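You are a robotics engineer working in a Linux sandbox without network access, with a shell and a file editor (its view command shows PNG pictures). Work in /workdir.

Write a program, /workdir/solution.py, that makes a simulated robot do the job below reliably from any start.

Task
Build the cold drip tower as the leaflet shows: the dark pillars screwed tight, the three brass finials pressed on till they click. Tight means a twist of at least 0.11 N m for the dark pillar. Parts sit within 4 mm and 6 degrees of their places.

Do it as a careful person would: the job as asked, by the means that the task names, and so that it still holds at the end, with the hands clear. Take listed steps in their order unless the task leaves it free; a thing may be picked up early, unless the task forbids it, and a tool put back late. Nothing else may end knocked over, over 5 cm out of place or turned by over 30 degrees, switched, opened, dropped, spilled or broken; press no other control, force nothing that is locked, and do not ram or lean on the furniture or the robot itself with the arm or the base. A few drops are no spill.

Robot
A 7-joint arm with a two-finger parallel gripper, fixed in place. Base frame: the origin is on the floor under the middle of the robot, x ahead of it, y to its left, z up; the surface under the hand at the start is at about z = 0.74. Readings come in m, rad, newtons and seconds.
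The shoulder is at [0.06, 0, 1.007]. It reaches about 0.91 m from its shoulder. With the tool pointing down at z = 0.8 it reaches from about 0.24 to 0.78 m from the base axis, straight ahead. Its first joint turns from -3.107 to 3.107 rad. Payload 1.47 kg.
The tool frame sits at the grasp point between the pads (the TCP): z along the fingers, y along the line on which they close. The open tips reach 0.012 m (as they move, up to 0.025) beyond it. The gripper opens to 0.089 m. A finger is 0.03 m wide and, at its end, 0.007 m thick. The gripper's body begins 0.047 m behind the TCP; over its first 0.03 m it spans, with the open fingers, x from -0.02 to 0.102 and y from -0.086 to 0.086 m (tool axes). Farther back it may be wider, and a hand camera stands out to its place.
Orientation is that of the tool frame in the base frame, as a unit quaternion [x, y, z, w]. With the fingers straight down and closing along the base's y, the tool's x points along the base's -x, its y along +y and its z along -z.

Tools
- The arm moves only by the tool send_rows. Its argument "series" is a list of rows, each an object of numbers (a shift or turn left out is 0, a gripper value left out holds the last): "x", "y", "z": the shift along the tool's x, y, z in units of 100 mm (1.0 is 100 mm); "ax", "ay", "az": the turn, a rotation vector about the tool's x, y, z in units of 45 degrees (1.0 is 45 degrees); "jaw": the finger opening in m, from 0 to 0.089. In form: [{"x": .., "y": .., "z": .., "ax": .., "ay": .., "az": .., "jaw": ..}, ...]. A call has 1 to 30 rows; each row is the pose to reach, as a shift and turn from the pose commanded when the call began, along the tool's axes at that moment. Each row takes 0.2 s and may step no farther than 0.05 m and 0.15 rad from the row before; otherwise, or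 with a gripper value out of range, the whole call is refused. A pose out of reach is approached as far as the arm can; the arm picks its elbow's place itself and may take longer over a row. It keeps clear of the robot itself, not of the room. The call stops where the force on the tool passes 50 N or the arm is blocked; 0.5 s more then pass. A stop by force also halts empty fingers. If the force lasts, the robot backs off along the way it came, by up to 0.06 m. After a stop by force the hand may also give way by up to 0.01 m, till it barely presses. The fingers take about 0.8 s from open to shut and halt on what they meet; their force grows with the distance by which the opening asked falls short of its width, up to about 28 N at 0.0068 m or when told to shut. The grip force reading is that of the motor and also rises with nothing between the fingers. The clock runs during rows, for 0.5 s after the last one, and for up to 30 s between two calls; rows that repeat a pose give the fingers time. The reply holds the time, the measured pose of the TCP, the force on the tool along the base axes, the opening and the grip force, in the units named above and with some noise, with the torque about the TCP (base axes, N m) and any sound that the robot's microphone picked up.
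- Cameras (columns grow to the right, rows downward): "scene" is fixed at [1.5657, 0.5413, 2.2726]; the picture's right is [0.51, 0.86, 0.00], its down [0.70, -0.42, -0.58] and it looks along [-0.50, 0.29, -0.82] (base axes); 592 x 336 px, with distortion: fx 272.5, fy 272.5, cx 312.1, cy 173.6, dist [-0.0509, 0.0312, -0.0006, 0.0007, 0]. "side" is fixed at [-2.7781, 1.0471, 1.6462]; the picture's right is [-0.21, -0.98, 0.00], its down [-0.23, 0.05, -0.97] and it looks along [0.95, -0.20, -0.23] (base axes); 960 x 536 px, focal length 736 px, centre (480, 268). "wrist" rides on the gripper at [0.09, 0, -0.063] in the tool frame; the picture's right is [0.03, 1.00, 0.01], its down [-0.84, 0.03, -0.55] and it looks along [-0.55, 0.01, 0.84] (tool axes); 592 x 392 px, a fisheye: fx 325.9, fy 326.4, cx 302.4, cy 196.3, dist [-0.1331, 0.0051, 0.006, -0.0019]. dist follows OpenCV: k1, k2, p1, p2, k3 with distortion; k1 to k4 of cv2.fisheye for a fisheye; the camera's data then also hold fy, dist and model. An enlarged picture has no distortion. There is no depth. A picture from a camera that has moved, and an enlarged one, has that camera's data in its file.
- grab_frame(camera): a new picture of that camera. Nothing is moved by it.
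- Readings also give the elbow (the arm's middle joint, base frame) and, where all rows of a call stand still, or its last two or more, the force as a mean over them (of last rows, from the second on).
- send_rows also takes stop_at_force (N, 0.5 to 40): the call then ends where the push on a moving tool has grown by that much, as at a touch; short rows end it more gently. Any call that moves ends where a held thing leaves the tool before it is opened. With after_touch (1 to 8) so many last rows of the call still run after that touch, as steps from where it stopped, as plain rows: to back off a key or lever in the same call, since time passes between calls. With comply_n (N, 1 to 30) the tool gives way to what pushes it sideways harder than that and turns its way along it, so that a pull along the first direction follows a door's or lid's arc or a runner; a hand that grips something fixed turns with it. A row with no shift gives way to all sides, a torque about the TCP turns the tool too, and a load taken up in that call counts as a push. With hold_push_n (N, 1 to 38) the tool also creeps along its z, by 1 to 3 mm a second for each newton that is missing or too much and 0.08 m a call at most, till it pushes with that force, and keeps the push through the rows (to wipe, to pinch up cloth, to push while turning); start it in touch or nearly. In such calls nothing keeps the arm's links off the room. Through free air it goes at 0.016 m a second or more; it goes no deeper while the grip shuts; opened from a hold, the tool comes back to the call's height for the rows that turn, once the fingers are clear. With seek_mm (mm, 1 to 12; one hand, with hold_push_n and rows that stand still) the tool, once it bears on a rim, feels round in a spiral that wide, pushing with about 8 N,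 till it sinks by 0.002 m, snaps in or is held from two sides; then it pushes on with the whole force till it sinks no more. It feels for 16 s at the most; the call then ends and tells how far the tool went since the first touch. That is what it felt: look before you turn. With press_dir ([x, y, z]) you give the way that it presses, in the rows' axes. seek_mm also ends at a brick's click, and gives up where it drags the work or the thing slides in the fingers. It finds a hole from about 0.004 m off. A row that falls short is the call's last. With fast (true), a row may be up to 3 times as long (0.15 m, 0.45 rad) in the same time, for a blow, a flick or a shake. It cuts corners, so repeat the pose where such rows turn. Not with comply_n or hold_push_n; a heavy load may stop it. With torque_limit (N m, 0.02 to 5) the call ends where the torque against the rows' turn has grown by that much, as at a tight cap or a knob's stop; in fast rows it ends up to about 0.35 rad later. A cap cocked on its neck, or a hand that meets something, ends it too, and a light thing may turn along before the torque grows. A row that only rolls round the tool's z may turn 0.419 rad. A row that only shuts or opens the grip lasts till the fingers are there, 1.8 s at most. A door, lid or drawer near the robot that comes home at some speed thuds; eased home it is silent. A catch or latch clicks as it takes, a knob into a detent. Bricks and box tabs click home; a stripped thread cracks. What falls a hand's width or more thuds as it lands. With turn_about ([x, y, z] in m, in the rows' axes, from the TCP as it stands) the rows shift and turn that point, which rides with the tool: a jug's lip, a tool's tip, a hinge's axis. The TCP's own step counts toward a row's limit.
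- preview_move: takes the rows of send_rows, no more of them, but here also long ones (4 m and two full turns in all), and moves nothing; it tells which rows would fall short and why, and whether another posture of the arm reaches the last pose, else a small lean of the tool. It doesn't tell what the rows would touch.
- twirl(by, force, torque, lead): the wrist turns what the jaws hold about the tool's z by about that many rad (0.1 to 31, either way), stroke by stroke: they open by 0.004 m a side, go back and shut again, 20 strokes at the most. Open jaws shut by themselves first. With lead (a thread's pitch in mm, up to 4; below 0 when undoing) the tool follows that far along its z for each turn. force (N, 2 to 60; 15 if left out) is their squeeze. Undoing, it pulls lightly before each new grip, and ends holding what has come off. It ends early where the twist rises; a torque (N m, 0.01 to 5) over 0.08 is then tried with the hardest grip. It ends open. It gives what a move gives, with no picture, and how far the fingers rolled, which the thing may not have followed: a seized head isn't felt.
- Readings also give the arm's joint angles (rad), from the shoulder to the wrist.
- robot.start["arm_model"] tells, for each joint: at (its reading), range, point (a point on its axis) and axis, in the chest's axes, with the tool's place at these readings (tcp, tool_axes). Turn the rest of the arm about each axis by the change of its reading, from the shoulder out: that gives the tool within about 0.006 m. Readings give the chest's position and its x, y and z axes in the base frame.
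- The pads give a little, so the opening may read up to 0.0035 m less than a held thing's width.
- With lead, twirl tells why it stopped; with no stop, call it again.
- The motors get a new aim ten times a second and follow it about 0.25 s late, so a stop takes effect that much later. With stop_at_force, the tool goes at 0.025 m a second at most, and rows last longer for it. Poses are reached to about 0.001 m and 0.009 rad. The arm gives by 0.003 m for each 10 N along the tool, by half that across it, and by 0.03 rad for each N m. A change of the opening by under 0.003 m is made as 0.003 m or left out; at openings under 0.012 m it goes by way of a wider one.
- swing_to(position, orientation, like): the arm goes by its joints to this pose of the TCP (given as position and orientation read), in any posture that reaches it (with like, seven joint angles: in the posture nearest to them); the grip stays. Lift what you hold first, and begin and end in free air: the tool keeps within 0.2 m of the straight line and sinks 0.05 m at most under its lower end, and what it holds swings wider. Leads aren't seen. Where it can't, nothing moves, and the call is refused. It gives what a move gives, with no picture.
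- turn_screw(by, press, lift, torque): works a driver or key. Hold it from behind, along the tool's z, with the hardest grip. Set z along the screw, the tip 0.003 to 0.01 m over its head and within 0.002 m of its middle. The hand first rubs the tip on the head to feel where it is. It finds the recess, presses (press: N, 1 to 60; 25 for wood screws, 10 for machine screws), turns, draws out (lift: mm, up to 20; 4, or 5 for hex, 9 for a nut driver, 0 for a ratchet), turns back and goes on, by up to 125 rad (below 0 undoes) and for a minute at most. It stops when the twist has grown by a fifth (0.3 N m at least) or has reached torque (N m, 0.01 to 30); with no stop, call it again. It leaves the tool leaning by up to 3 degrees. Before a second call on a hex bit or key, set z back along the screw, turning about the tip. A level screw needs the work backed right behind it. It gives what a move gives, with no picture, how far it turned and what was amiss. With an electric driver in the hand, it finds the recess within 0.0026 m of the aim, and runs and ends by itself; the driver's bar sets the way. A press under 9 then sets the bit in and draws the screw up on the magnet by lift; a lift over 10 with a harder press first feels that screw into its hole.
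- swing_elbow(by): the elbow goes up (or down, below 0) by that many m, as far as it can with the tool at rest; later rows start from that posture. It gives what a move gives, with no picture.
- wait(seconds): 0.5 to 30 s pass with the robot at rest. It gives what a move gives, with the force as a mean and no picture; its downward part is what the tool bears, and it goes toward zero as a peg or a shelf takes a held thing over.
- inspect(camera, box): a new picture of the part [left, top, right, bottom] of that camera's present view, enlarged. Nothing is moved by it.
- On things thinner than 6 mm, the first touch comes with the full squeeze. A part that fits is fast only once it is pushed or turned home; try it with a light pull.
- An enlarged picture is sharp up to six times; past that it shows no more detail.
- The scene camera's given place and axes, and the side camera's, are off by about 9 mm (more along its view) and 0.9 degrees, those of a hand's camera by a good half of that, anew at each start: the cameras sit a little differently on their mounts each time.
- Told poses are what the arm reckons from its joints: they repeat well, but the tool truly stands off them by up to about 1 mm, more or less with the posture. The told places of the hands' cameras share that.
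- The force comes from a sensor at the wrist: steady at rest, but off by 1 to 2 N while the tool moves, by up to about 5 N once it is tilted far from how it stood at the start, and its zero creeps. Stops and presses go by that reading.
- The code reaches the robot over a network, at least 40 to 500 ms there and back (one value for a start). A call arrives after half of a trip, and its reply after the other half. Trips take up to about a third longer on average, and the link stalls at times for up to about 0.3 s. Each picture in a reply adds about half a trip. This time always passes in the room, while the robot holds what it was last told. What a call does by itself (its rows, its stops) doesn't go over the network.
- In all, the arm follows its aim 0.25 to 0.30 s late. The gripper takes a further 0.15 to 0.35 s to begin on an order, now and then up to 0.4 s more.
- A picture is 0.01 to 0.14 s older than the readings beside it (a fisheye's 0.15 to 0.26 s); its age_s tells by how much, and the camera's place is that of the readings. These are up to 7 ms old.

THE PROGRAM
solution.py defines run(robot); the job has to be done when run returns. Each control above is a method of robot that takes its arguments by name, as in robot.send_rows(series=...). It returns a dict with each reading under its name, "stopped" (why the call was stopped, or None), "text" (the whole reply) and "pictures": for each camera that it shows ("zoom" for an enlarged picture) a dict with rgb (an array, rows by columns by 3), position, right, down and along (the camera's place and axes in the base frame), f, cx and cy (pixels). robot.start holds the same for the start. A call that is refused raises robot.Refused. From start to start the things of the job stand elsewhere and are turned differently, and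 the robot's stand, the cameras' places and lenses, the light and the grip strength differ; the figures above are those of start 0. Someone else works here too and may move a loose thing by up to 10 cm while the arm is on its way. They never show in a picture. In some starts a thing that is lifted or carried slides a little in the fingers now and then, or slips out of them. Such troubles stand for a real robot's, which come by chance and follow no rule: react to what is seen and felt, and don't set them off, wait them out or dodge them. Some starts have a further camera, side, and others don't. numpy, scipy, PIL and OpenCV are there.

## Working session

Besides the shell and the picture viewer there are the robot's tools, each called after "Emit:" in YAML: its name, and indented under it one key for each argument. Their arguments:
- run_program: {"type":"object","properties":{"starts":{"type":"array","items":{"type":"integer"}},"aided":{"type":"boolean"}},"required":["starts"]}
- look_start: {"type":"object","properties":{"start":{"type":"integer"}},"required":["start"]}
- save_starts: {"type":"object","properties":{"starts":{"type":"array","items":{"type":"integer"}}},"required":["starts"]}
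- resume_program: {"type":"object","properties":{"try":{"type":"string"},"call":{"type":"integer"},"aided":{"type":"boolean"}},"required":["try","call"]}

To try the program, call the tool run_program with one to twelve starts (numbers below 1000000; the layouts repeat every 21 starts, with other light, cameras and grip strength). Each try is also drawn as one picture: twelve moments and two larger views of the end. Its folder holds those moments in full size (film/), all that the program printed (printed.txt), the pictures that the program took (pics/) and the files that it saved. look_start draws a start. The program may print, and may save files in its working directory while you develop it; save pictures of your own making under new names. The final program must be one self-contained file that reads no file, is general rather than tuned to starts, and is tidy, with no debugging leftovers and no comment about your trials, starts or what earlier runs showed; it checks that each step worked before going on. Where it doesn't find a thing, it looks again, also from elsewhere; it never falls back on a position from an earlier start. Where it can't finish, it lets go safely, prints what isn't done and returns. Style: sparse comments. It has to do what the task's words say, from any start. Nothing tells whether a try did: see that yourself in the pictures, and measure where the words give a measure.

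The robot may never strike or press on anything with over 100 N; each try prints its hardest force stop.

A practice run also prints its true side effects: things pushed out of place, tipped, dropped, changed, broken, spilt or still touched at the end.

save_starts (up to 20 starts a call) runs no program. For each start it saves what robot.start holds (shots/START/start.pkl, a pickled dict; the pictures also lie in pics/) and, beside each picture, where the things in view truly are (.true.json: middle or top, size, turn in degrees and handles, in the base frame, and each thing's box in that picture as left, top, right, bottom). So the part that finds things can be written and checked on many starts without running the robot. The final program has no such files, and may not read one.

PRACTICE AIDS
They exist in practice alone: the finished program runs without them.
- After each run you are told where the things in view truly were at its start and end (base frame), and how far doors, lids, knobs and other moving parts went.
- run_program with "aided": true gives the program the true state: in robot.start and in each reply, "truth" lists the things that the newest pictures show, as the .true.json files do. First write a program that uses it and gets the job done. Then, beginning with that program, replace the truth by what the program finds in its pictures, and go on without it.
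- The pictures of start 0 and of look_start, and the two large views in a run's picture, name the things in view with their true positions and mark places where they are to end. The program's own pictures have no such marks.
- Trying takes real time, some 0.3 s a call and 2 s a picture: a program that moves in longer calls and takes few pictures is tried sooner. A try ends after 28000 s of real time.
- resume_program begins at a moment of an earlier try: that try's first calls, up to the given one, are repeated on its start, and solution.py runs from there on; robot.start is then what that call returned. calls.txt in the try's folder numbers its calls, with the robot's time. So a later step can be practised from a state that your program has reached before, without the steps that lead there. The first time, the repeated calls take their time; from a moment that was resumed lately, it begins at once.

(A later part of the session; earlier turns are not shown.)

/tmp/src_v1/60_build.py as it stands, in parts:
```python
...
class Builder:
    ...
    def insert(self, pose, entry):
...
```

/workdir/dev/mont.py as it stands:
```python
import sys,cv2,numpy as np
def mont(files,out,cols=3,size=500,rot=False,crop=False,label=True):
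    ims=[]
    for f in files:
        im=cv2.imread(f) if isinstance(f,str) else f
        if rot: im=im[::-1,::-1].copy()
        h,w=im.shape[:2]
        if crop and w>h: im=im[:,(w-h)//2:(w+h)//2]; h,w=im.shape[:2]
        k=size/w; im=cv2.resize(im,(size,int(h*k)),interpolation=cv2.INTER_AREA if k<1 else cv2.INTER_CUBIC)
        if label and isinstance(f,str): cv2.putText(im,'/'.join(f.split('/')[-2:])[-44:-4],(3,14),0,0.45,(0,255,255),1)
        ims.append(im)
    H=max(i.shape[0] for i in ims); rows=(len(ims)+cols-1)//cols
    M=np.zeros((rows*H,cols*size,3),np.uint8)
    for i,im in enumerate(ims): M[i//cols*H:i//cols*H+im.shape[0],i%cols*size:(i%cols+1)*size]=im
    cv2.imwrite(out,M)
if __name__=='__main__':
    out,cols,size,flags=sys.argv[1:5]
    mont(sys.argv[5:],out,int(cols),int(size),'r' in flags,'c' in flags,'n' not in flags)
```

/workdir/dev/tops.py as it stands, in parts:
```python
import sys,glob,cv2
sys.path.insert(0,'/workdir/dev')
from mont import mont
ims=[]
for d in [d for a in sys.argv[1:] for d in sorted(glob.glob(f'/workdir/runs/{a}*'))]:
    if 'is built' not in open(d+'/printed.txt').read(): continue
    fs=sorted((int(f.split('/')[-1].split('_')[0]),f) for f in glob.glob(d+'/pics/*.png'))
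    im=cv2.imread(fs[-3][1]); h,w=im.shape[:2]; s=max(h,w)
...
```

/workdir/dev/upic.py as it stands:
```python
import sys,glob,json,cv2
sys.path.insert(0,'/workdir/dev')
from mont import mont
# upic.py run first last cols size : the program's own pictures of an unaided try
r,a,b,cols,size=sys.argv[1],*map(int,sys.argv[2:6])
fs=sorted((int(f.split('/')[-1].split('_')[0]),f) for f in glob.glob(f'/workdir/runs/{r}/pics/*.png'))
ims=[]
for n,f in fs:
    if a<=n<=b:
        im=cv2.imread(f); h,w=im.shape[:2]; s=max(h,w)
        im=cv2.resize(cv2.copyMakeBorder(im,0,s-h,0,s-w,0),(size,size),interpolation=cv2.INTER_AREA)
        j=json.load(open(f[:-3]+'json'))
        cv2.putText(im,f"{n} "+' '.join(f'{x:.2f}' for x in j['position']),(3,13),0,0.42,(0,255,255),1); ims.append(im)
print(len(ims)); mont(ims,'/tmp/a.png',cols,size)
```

View /tmp/a.png

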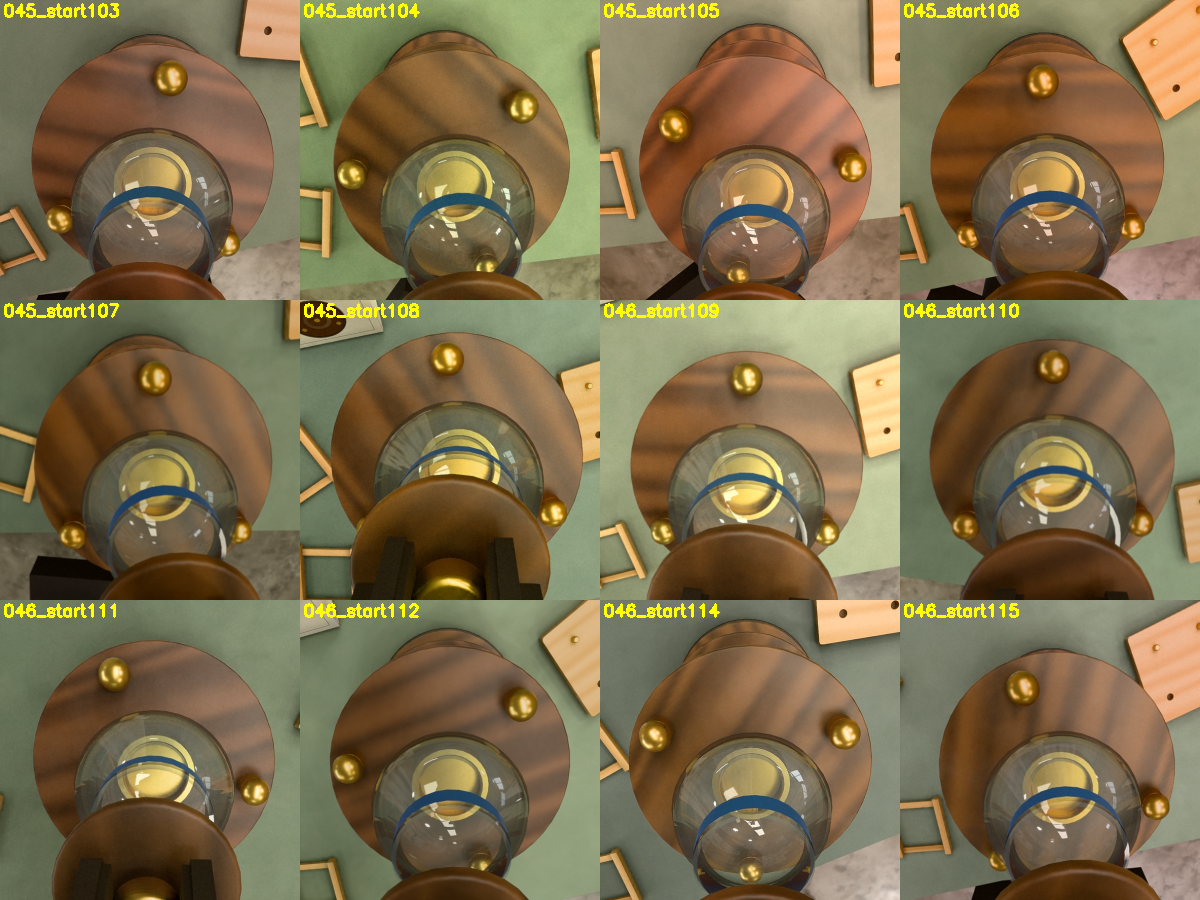

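```bash
cd /workdir && cat > dev/ev.py <<'E'
import sys,glob,cv2,numpy as np
sys.path.insert(0,'/workdir/dev')
from mont import mont
S=170
def tile(d,n,f):
    im=cv2.imread(f); h,w=im.shape[:2]; s=max(h,w)
    im=cv2.resize(cv2.copyMakeBorder(im,0,s-h,0,s-w,0),(S,S),interpolation=cv2.INTER_AREA)
    cv2.putText(im,f"{d.split('start')[-1]}:{n}",(3,14),0,0.5,(0,255,255),1); return im
ims=[]
for d in [d for a in sys.argv[1:] for d in sorted(glob.glob(f'/workdir/runs/{a}*'))]:
    if 'is built' not in open(d+'/printed.txt').read(): continue
    fs=sorted((int(f.split('/')[-1].split('_')[0]),f) for f in glob.glob(d+'/pics/*.png'))
    W=['wrist' in f for n,f in fs]
    for i,(n,f) in enumerate(fs):
        if n>125 and W[i] and not W[i-1] and not W[i+1]:
            after=[k for k in range(i+3,min(len(fs),i+16)) if not W[k]][:4]
            row=[tile(d,*fs[k]) for k in [i-3,i-2,i-1,i]+after]; ims+=row+[np.zeros((S,S,3),np.uint8)]*(8-len(row))
half=(len(ims)//8+1)//2*8
mont(ims[:half],'/tmp/a.png',8,S); ims[half:] and mont(ims[half:],'/tmp/b.png',8,S); print(len(ims)//8)
E
python3 dev/ev.py 045 046; python3 - <<'E'
import sys,glob,cv2
sys.path.insert(0,'/workdir/dev')
from mont import mont
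o=[]
for d in ('045_start108','046_start111'):
    fs=sorted((int(f.split('/')[-1].split('_')[0]),f) for f in glob.glob(f'/workdir/runs/{d}/pics/*.png'))
    o+=[fs[-7][1],fs[-6][1],cv2.imread(f'/workdir/runs/{d}/film.png')[600:,880:]]
mont(o,'/tmp/c.png',3,330)
E
```

```text
20
```

View /tmp/c.png

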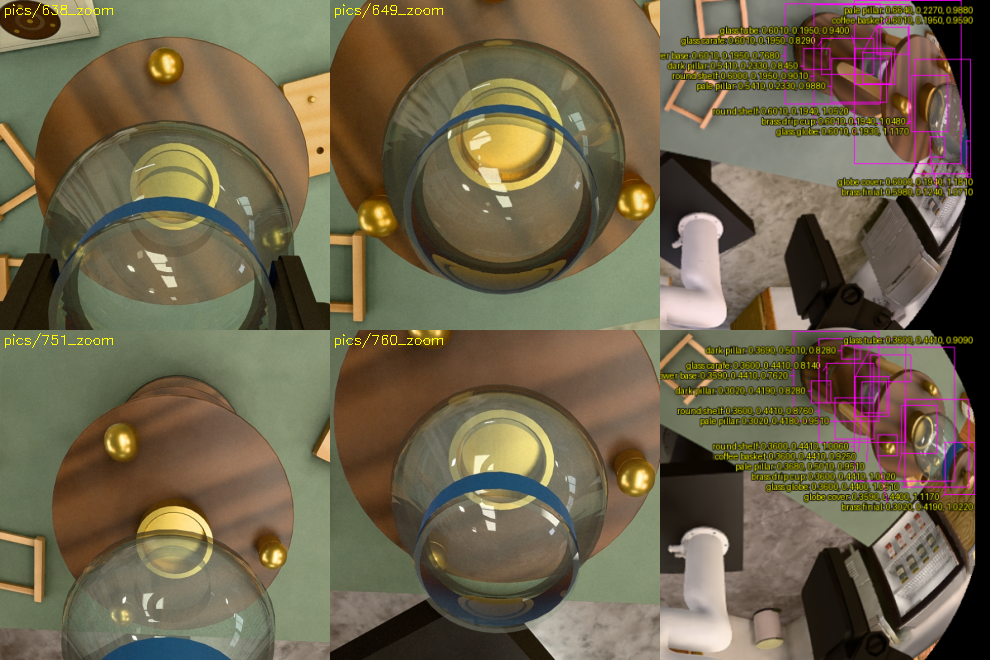

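View /tmp/a.png

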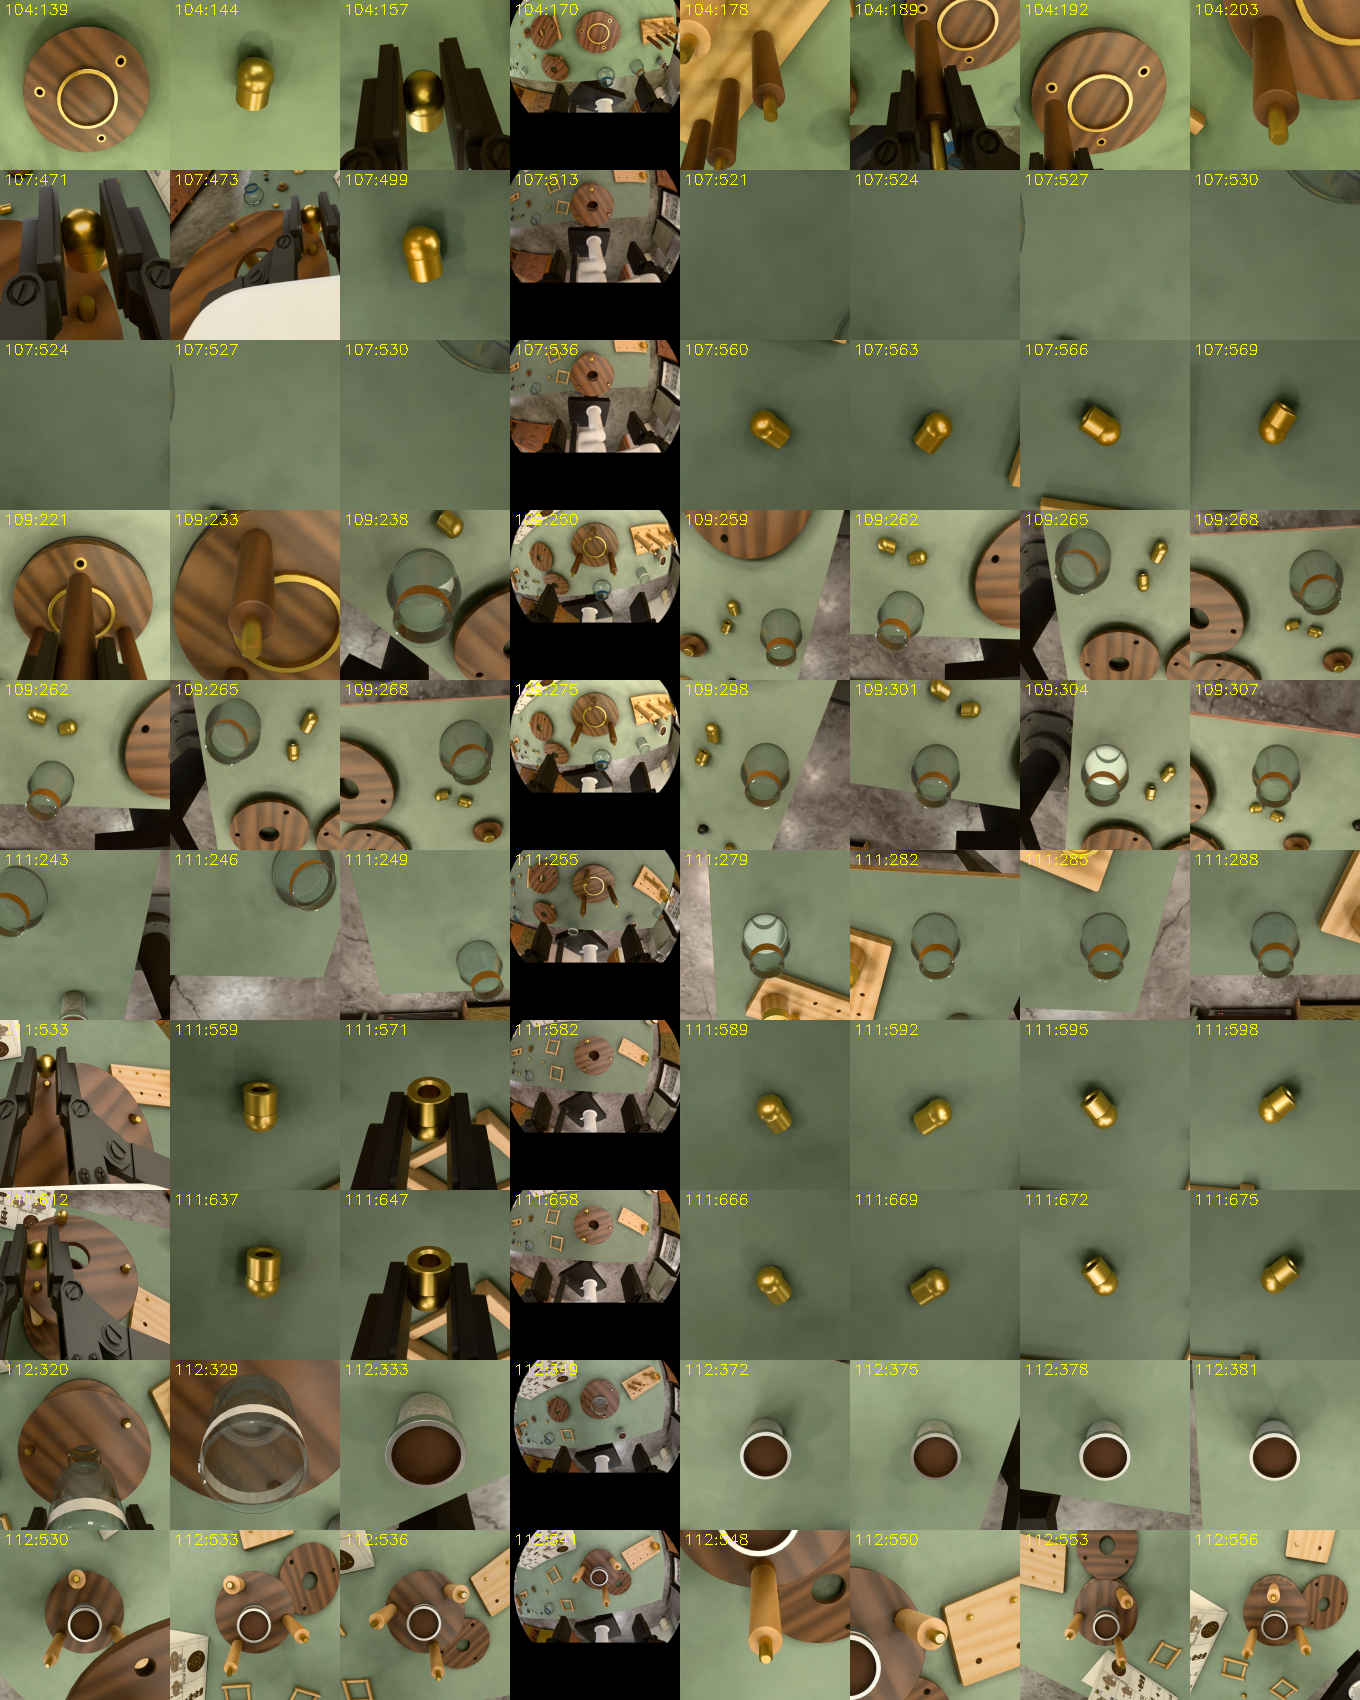

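View /tmp/b.png

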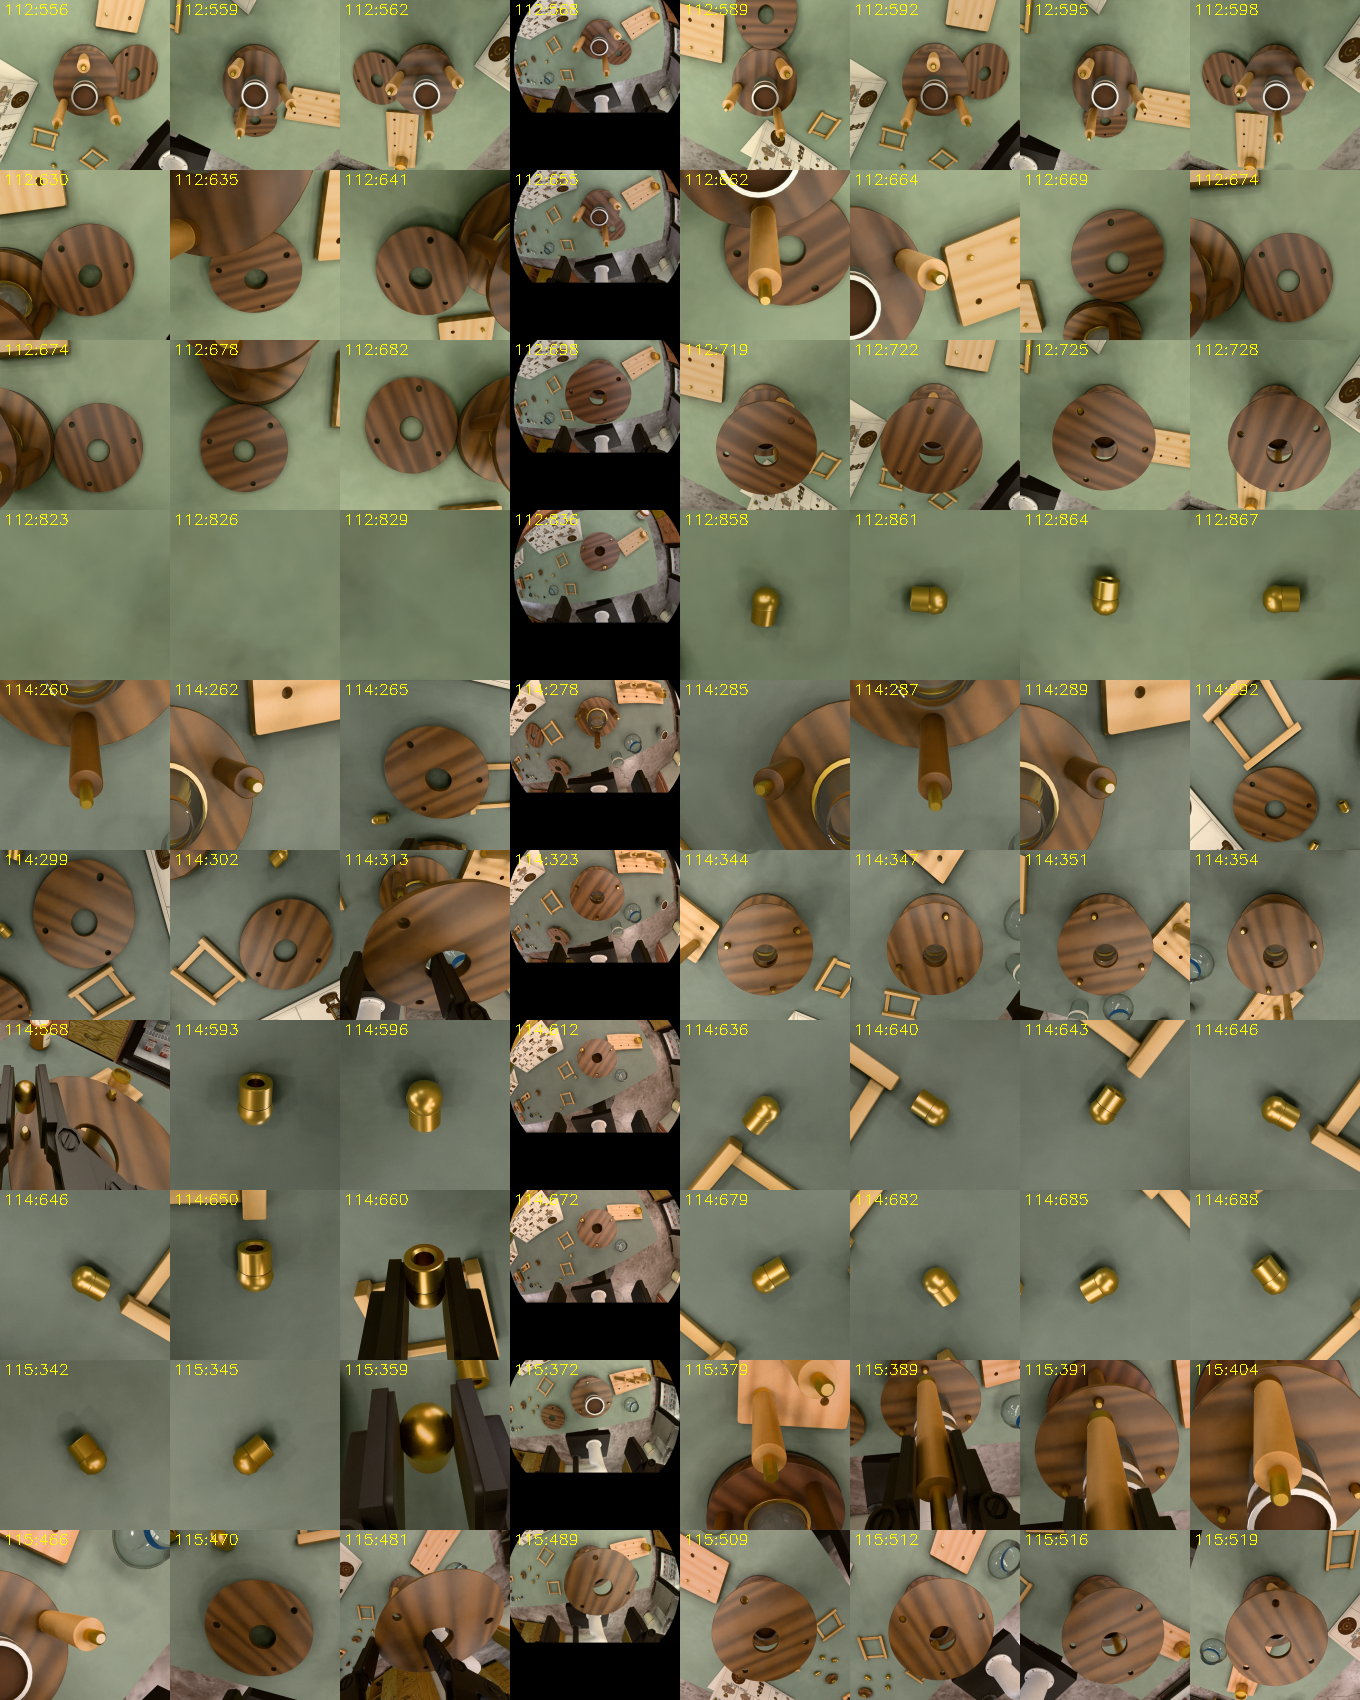

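```bash
cd /workdir && cat src/*.py | cmp - solution.py && cmp solution.py runs/046_start115/solution.py && echo identical
```

```text
identical
```

Emit:
run_program:
  starts: [116,117,118,119,120,121,122,123]
  aided: false

```text
start 116: the program ran to its end; ended at 1421 s after 602 calls; force stops 0; side effects: none; picture: runs/050_start116/film.png
truly, at the start (base frame, m): tower base middle [0.566, -0.137, 0.754], turned 113.0 degrees; glass carafe middle [0.361, -0.426, 0.785], turned 58.0 degrees; round shelf middle [0.411, 0.156, 0.755], turned 75.0 degrees; round shelf middle [0.597, 0.115, 0.754], turned -52.0 degrees; glass tube middle [0.362, 0.373, 0.781], turned 6.0 degrees; coffee basket middle [0.341, -0.054, 0.773], turned 6.0 degrees; pale pillar middle [0.633, -0.305, 0.837], turned -41.0 degrees; pale pillar middle [0.63, -0.347, 0.837], turned 69.0 degrees; pale pillar middle [0.597, -0.412, 0.837], turned -106.0 degrees; brass drip cup middle [0.537, -0.499, 0.788], turned 101.0 degrees; glass globe middle [0.369, -0.222, 0.791], turned -5.0 degrees; globe cover middle [0.467, 0.306, 0.753], turned -98.0 degrees; dark pillar middle [0.567, -0.286, 0.822], turned 32.0 degrees; dark pillar middle [0.549, -0.347, 0.822], turned 71.0 degrees; dark pillar middle [0.53, -0.408, 0.822], turned 38.0 degrees; brass finial middle [0.709, 0.369, 0.746], turned 158.0 degrees
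truly, at the end (base frame, m): tower base middle [0.565, -0.137, 0.754], turned 113.0 degrees; glass carafe middle [0.565, -0.136, 0.815], turned 68.0 degrees; round shelf middle [0.565, -0.136, 1.035], turned -7.0 degrees; round shelf middle [0.565, -0.137, 0.886], turned -127.0 degrees; glass tube middle [0.566, -0.137, 0.924], turned -64.0 degrees; coffee basket middle [0.566, -0.138, 0.943], turned -10.0 degrees; pale pillar middle [0.574, -0.067, 0.972], turned 38.0 degrees; pale pillar middle [0.5, -0.163, 0.972], turned 79.0 degrees; pale pillar middle [0.621, -0.179, 0.972], turned -66.0 degrees; brass drip cup middle [0.566, -0.137, 1.031], turned 131.0 degrees; glass globe middle [0.565, -0.137, 1.099], turned 21.0 degrees; globe cover middle [0.566, -0.138, 1.163], turned -155.0 degrees; dark pillar middle [0.5, -0.164, 0.83], turned 8.0 degrees; dark pillar middle [0.574, -0.067, 0.83], turned 160.0 degrees; dark pillar middle [0.621, -0.18, 0.83], turned 72.0 degrees; brass finial middle [0.5, -0.163, 1.054], turned -171.0 degrees
The tower is built.

start 117: the program ran to its end; ended at 1301 s after 609 calls; force stops 0; side effects: none; picture: runs/050_start117/film.png
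truly, at the start (base frame, m): tower base middle [0.496, -0.098, 0.759], turned -89.0 degrees; glass carafe middle [0.354, -0.057, 0.79], turned -81.0 degrees; round shelf middle [0.336, 0.094, 0.76], turned -59.0 degrees; round shelf middle [0.534, 0.167, 0.76], turned -23.0 degrees; glass tube middle [0.365, -0.198, 0.786], turned 26.0 degrees; coffee basket middle [0.369, -0.45, 0.778], turned -169.0 degrees; pale pillar middle [0.662, -0.187, 0.842], turned 61.0 degrees; pale pillar middle [0.672, -0.26, 0.842], turned -91.0 degrees; pale pillar middle [0.689, -0.331, 0.842], turned -76.0 degrees; brass drip cup middle [0.707, -0.414, 0.793], turned 99.0 degrees; glass globe middle [0.273, 0.371, 0.795], turned -155.0 degrees; globe cover middle [0.389, 0.293, 0.758], turned 77.0 degrees; dark pillar middle [0.61, -0.223, 0.826], turned 165.0 degrees; dark pillar middle [0.63, -0.283, 0.826], turned 28.0 degrees; dark pillar middle [0.65, -0.344, 0.826], turned 38.0 degrees; brass finial middle [0.34, 0.243, 0.751], turned 104.0 degrees
truly, at the end (base frame, m): tower base middle [0.496, -0.098, 0.759], turned -89.0 degrees; glass carafe middle [0.495, -0.098, 0.819], turned -51.0 degrees; round shelf middle [0.495, -0.098, 1.039], turned -89.0 degrees; round shelf middle [0.496, -0.097, 0.891], turned -89.0 degrees; glass tube middle [0.496, -0.098, 0.928], turned 36.0 degrees; coffee basket middle [0.496, -0.098, 0.947], turned -115.0 degrees; pale pillar middle [0.565, -0.097, 0.976], turned 81.0 degrees; pale pillar middle [0.459, -0.037, 0.976], turned -71.0 degrees; pale pillar middle [0.462, -0.159, 0.976], turned -67.0 degrees; brass drip cup middle [0.496, -0.098, 1.035], turned 119.0 degrees; glass globe middle [0.495, -0.098, 1.102], turned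 132.0 degrees; globe cover middle [0.494, -0.098, 1.166], turned 27.0 degrees; dark pillar middle [0.566, -0.096, 0.835], turned -62.0 degrees; dark pillar middle [0.46, -0.038, 0.835], turned 161.0 degrees; dark pillar middle [0.462, -0.159, 0.835], turned 122.0 degrees; brass finial middle [0.459, -0.037, 1.058], turned -173.0 degrees
The tower is built.

start 118: the program ran to its end; ended at 1365 s after 665 calls; force stops 0; side effects: none; picture: runs/050_start118/film.png
truly, at the start (base frame, m): tower base middle [0.573, -0.08, 0.766], turned 99.0 degrees; glass carafe middle [0.35, 0.312, 0.797], turned -156.0 degrees; round shelf middle [0.386, 0.13, 0.765], turned -71.0 degrees; round shelf middle [0.586, 0.132, 0.765], turned -42.0 degrees; glass tube middle [0.334, -0.442, 0.793], turned -34.0 degrees; coffee basket middle [0.354, -0.217, 0.785], turned -115.0 degrees; pale pillar middle [0.692, -0.314, 0.85], turned -1.0 degrees; pale pillar middle [0.675, -0.372, 0.85], turned -161.0 degrees; pale pillar middle [0.646, -0.414, 0.85], turned 176.0 degrees; brass drip cup middle [0.601, -0.49, 0.8], turned -22.0 degrees; glass globe middle [0.466, -0.288, 0.803], turned 11.0 degrees; globe cover middle [0.544, 0.382, 0.765], turned -31.0 degrees; dark pillar middle [0.652, -0.277, 0.834], turned -147.0 degrees; dark pillar middle [0.628, -0.337, 0.834], turned -154.0 degrees; dark pillar middle [0.603, -0.397, 0.834], turned 109.0 degrees; brass finial middle [0.65, 0.324, 0.757], turned 3.0 degrees
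truly, at the end (base frame, m): tower base middle [0.572, -0.08, 0.766], turned 99.0 degrees; glass carafe middle [0.572, -0.08, 0.827], turned 164.0 degrees; round shelf middle [0.572, -0.081, 1.051], turned -141.0 degrees; round shelf middle [0.572, -0.08, 0.9], turned -21.0 degrees; glass tube middle [0.572, -0.081, 0.938], turned 11.0 degrees; coffee basket middle [0.573, -0.081, 0.957], turned -68.0 degrees; pale pillar middle [0.617, -0.136, 0.987], turned 9.0 degrees; pale pillar middle [0.598, -0.014, 0.987], turned -101.0 degrees; pale pillar middle [0.501, -0.091, 0.987], turned -154.0 degrees; brass drip cup middle [0.573, -0.081, 1.047], turned 7.0 degrees; glass globe middle [0.573, -0.081, 1.115], turned 47.0 degrees; globe cover middle [0.574, -0.081, 1.18], turned -82.0 degrees; dark pillar middle [0.502, -0.091, 0.843], turned -112.0 degrees; dark pillar middle [0.598, -0.013, 0.843], turned -121.0 degrees; dark pillar middle [0.617, -0.135, 0.843], turned 151.0 degrees; brass finial middle [0.598, -0.014, 1.07], turned 164.0 degrees
The tower is built.

start 119: the program ran to its end; ended at 3562 s after 1442 calls; force stops 0; side effects: none; picture: runs/050_start119/film.png
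truly, at the start (base frame, m): tower base middle [0.506, -0.12, 0.756], turned 151.0 degrees; glass carafe middle [0.361, -0.036, 0.786], turned -90.0 degrees; round shelf middle [0.386, 0.146, 0.756], turned -45.0 degrees; round shelf middle [0.574, 0.108, 0.756], turned -56.0 degrees; glass tube middle [0.213, -0.409, 0.782], turned -7.0 degrees; coffee basket middle [0.683, -0.237, 0.774], turned -111.0 degrees; pale pillar middle [0.575, -0.328, 0.838], turned -156.0 degrees; pale pillar middle [0.542, -0.364, 0.838], turned 103.0 degrees; pale pillar middle [0.539, -0.413, 0.838], turned 162.0 degrees; brass drip cup middle [0.471, -0.494, 0.789], turned 85.0 degrees; glass globe middle [0.632, 0.388, 0.792], turned -155.0 degrees; globe cover middle [0.394, 0.327, 0.755], turned 129.0 degrees; dark pillar middle [0.527, -0.289, 0.822], turned 46.0 degrees; dark pillar middle [0.501, -0.347, 0.822], turned 126.0 degrees; dark pillar middle [0.476, -0.404, 0.822], turned -100.0 degrees; brass finial middle [0.54, 0.307, 0.747], turned -78.0 degrees
truly, at the end (base frame, m): tower base middle [0.505, -0.119, 0.756], turned 151.0 degrees; glass carafe middle [0.505, -0.119, 0.815], turned -110.0 degrees; round shelf middle [0.505, -0.119, 0.886], turned -89.0 degrees; round shelf middle [0.505, -0.119, 1.033], turned -89.0 degrees; glass tube middle [0.505, -0.119, 0.923], turned 53.0 degrees; coffee basket middle [0.505, -0.119, 0.941], turned -111.0 degrees; pale pillar middle [0.469, -0.06, 0.97], turned -137.0 degrees; pale pillar middle [0.574, -0.118, 0.97], turned -157.0 degrees; pale pillar middle [0.472, -0.18, 0.97], turned -179.0 degrees; brass drip cup middle [0.471, -0.494, 0.789], turned 85.0 degrees; glass globe middle [0.626, 0.389, 0.792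], turned -162.0 degrees; globe cover middle [0.394, 0.327, 0.755], turned 129.0 degrees; dark pillar middle [0.575, -0.118, 0.831], turned -95.0 degrees; dark pillar middle [0.47, -0.06, 0.831], turned -21.0 degrees; dark pillar middle [0.472, -0.18, 0.831], turned 83.0 degrees; brass finial middle [0.469, -0.06, 1.051], turned 158.0 degrees
Stopped: no brass finial is to be seen. Not done: brass finial, brass drip cup, glass globe, globe cover.

start 120: the program ran to its end; ended at 1187 s after 601 calls; force stops 0; side effects: none; picture: runs/050_start120/film.png
truly, at the start (base frame, m): tower base middle [0.423, 0.02, 0.763], turned -89.0 degrees; glass carafe middle [0.265, -0.04, 0.794], turned -40.0 degrees; round shelf middle [0.328, 0.217, 0.763], turned -61.0 degrees; round shelf middle [0.512, 0.272, 0.763], turned -38.0 degrees; glass tube middle [0.339, -0.233, 0.79], turned 39.0 degrees; coffee basket middle [0.356, -0.33, 0.782], turned -150.0 degrees; pale pillar middle [0.666, -0.128, 0.847], turned 100.0 degrees; pale pillar middle [0.654, -0.194, 0.847], turned -168.0 degrees; pale pillar middle [0.641, -0.247, 0.847], turned -137.0 degrees; brass drip cup middle [0.58, -0.341, 0.797], turned -106.0 degrees; glass globe middle [0.268, 0.398, 0.799], turned -79.0 degrees; globe cover middle [0.41, 0.431, 0.762], turned 151.0 degrees; dark pillar middle [0.611, -0.126, 0.831], turned -110.0 degrees; dark pillar middle [0.592, -0.188, 0.831], turned -36.0 degrees; dark pillar middle [0.574, -0.25, 0.831], turned -58.0 degrees; brass finial middle [0.566, 0.491, 0.754], turned -43.0 degrees
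truly, at the end (base frame, m): tower base middle [0.421, 0.02, 0.763], turned -89.0 degrees; glass carafe middle [0.421, 0.021, 0.824], turned 10.0 degrees; round shelf middle [0.42, 0.02, 1.046], turned -89.0 degrees; round shelf middle [0.422, 0.021, 0.896], turned -89.0 degrees; glass tube middle [0.421, 0.02, 0.934], turned 81.0 degrees; coffee basket middle [0.421, 0.02, 0.953], turned -102.0 degrees; pale pillar middle [0.492, 0.022, 0.982], turned 150.0 degrees; pale pillar middle [0.386, -0.041, 0.982], turned -157.0 degrees; pale pillar middle [0.384, 0.082, 0.982], turned -47.0 degrees; brass drip cup middle [0.421, 0.021, 1.042], turned -76.0 degrees; glass globe middle [0.421, 0.02, 1.11], turned -133.0 degrees; globe cover middle [0.421, 0.02, 1.175], turned 103.0 degrees; dark pillar middle [0.492, 0.022, 0.839], turned -68.0 degrees; dark pillar middle [0.386, -0.042, 0.839], turned 23.0 degrees; dark pillar middle [0.385, 0.081, 0.839], turned 47.0 degrees; brass finial middle [0.386, -0.041, 1.065], turned -140.0 degrees
The tower is built.

start 121: the program ran to its end; ended at 1816 s after 775 calls; force stops 0; side effects: none; picture: runs/050_start121/film.png
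truly, at the start (base frame, m): tower base middle [0.362, -0.252, 0.759], turned -8.0 degrees; glass carafe middle [0.238, -0.53, 0.786], turned 55.0 degrees; round shelf middle [0.34, -0.03, 0.762], turned 118.0 degrees; round shelf middle [0.537, -0.036, 0.762], turned -49.0 degrees; glass tube middle [0.201, -0.421, 0.783], turned -30.0 degrees; coffee basket middle [0.528, -0.411, 0.776], turned -163.0 degrees; pale pillar middle [0.46, -0.509, 0.834], turned 17.0 degrees; pale pillar middle [0.465, -0.544, 0.834], turned -125.0 degrees; pale pillar middle [0.425, -0.609, 0.834], turned 130.0 degrees; brass drip cup middle [0.4, -0.666, 0.789], turned -66.0 degrees; glass globe middle [0.525, 0.127, 0.791], turned 175.0 degrees; globe cover middle [0.347, 0.194, 0.758], turned -2.0 degrees; dark pillar middle [0.419, -0.473, 0.819], turned 122.0 degrees; dark pillar middle [0.405, -0.529, 0.819], turned -127.0 degrees; dark pillar middle [0.391, -0.584, 0.819], turned 137.0 degrees; brass finial middle [0.568, -0.197, 0.751], turned 131.0 degrees
truly, at the end (base frame, m): tower base middle [0.362, -0.251, 0.759], turned -8.0 degrees; glass carafe middle [0.361, -0.251, 0.813], turned 85.0 degrees; round shelf middle [0.362, -0.251, 0.877], turned 112.0 degrees; round shelf middle [0.362, -0.251, 1.012], turned -128.0 degrees; glass tube middle [0.361, -0.252, 0.911], turned 0.0 degrees; coffee basket middle [0.361, -0.253, 0.928], turned -161.0 degrees; pale pillar middle [0.371, -0.188, 0.954], turned 67.0 degrees; pale pillar middle [0.303, -0.275, 0.954], turned -115.0 degrees; pale pillar middle [0.411, -0.29, 0.954], turned 150.0 degrees; brass drip cup middle [0.362, -0.252, 1.008], turned -47.0 degrees; glass globe middle [0.362, -0.251, 1.069],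 turned 97.0 degrees; globe cover middle [0.363, -0.252, 1.126], turned -69.0 degrees; dark pillar middle [0.371, -0.188, 0.827], turned 123.0 degrees; dark pillar middle [0.411, -0.29, 0.827], turned 167.0 degrees; dark pillar middle [0.303, -0.274, 0.827], turned 84.0 degrees; brass finial middle [0.411, -0.29, 1.028], turned -144.0 degrees
The tower is built.

start 122: the program ran to its end; ended at 1391 s after 646 calls; force stops 0; side effects: none; picture: runs/050_start122/film.png
truly, at the start (base frame, m): tower base middle [0.504, -0.163, 0.767], turned -91.0 degrees; glass carafe middle [0.507, 0.327, 0.796], turned -99.0 degrees; round shelf middle [0.425, 0.094, 0.768], turned 175.0 degrees; round shelf middle [0.604, 0.056, 0.768], turned -53.0 degrees; glass tube middle [0.313, -0.227, 0.792], turned 64.0 degrees; coffee basket middle [0.692, -0.377, 0.785], turned -100.0 degrees; pale pillar middle [0.477, -0.363, 0.846], turned 169.0 degrees; pale pillar middle [0.478, -0.404, 0.846], turned 61.0 degrees; pale pillar middle [0.428, -0.473, 0.846], turned -40.0 degrees; brass drip cup middle [0.388, -0.523, 0.799], turned 150.0 degrees; glass globe middle [0.263, -0.454, 0.801], turned 68.0 degrees; globe cover middle [0.663, 0.333, 0.766], turned -167.0 degrees; dark pillar middle [0.42, -0.321, 0.831], turned 56.0 degrees; dark pillar middle [0.402, -0.378, 0.831], turned -25.0 degrees; dark pillar middle [0.384, -0.436, 0.831], turned -109.0 degrees; brass finial middle [0.661, 0.237, 0.759], turned -13.0 degrees
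truly, at the end (base frame, m): tower base middle [0.504, -0.163, 0.767], turned -92.0 degrees; glass carafe middle [0.503, -0.163, 0.824], turned -138.0 degrees; round shelf middle [0.504, -0.163, 1.033], turned 148.0 degrees; round shelf middle [0.504, -0.163, 0.892], turned -92.0 degrees; glass tube middle [0.504, -0.163, 0.928], turned 85.0 degrees; coffee basket middle [0.504, -0.163, 0.946], turned -85.0 degrees; pale pillar middle [0.57, -0.165, 0.973], turned -121.0 degrees; pale pillar middle [0.469, -0.22, 0.973], turned 71.0 degrees; pale pillar middle [0.472, -0.105, 0.973], turned 0.0 degrees; brass drip cup middle [0.505, -0.164, 1.029], turned 180.0 degrees; glass globe middle [0.504, -0.164, 1.094], turned 115.0 degrees; globe cover middle [0.504, -0.165, 1.154], turned 138.0 degrees; dark pillar middle [0.472, -0.105, 0.839], turned 110.0 degrees; dark pillar middle [0.57, -0.165, 0.839], turned -13.0 degrees; dark pillar middle [0.469, -0.22, 0.839], turned -93.0 degrees; brass finial middle [0.57, -0.165, 1.051], turned 92.0 degrees
The tower is built.

start 123: the program ran to its end; ended at 1321 s after 616 calls; force stops 0; side effects: none; picture: runs/050_start123/film.png
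truly, at the start (base frame, m): tower base middle [0.496, -0.208, 0.753], turned -99.0 degrees; glass carafe middle [0.566, 0.158, 0.78], turned -82.0 degrees; round shelf middle [0.387, 0.01, 0.756], turned 160.0 degrees; round shelf middle [0.592, -0.011, 0.754], turned -40.0 degrees; glass tube middle [0.311, -0.232, 0.776], turned -138.0 degrees; coffee basket middle [0.294, -0.323, 0.769], turned 161.0 degrees; pale pillar middle [0.523, -0.451, 0.826], turned -148.0 degrees; pale pillar middle [0.528, -0.535, 0.826], turned 87.0 degrees; pale pillar middle [0.555, -0.552, 0.826], turned 15.0 degrees; brass drip cup middle [0.566, -0.652, 0.782], turned -69.0 degrees; glass globe middle [0.306, -0.582, 0.785], turned -174.0 degrees; globe cover middle [0.367, 0.179, 0.752], turned 124.0 degrees; dark pillar middle [0.466, -0.493, 0.812], turned 172.0 degrees; dark pillar middle [0.489, -0.544, 0.812], turned -111.0 degrees; dark pillar middle [0.511, -0.595, 0.812], turned -61.0 degrees; brass finial middle [0.426, 0.128, 0.745], turned -17.0 degrees
truly, at the end (base frame, m): tower base middle [0.495, -0.208, 0.753], turned -99.0 degrees; glass carafe middle [0.495, -0.207, 0.806], turned -112.0 degrees; round shelf middle [0.495, -0.208, 0.998], turned 141.0 degrees; round shelf middle [0.496, -0.208, 0.868], turned -99.0 degrees; glass tube middle [0.496, -0.209, 0.901], turned -119.0 degrees; coffee basket middle [0.495, -0.208, 0.917], turned 172.0 degrees; pale pillar middle [0.556, -0.218, 0.943], turned -129.0 degrees; pale pillar middle [0.473, -0.151, 0.943], turned 107.0 degrees; pale pillar middle [0.457, -0.256, 0.943], turned 35.0 degrees; brass drip cup middle [0.495, -0.208, 0.994], turned -39.0 degrees; glass globe middle [0.495, -0.208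, 1.053], turned -131.0 degrees; globe cover middle [0.495, -0.208, 1.109], turned 64.0 degrees; dark pillar middle [0.473, -0.151, 0.819], turned 87.0 degrees; dark pillar middle [0.457, -0.255, 0.819], turned 74.0 degrees; dark pillar middle [0.556, -0.217, 0.819], turned -132.0 degrees; brass finial middle [0.457, -0.256, 1.014], turned 131.0 degrees
The tower is built.
```

```bash
cd /workdir && ls runs/050_start119/pics | grep wrist.png | sed 's/_.*//' | sort -n | awk '$1>125' | tr '\n' ' '; python3 - <<'E'
import cv2
im=cv2.imread('/workdir/runs/050_start119/film.png'); cv2.imwrite('/tmp/c.png',im[600:])
E
python3 dev/upic.py 050_start119 450 680 8 190
```

```text
174 592 599 602 605 608 611 655 689 713 720 723 726 729 732 790 793 796 799 802 805 808 812 815 818 821 824 827 830 833 862 865 868 871 874 877 881 884 887 890 894 898 902 1024 1028 1031 1034 1038 1042 1045 1049 1052 1056 1060 1063 1066 1070 1073 1076 1079 1083 1086 1089 1093 1097 1100 1199 1202 1205 1208 1211 1214 1217 1220 1224 1227 1231 1235 1239 1310 1313 1316 1319 1322 1326 1329 1332 1335 1339 1342 1345 1349 1353 1356 1359 1362 1365 1368 1371 1374 1377 1380 1383 1386 1389 1392 1395 1398 1401 1404 43
```

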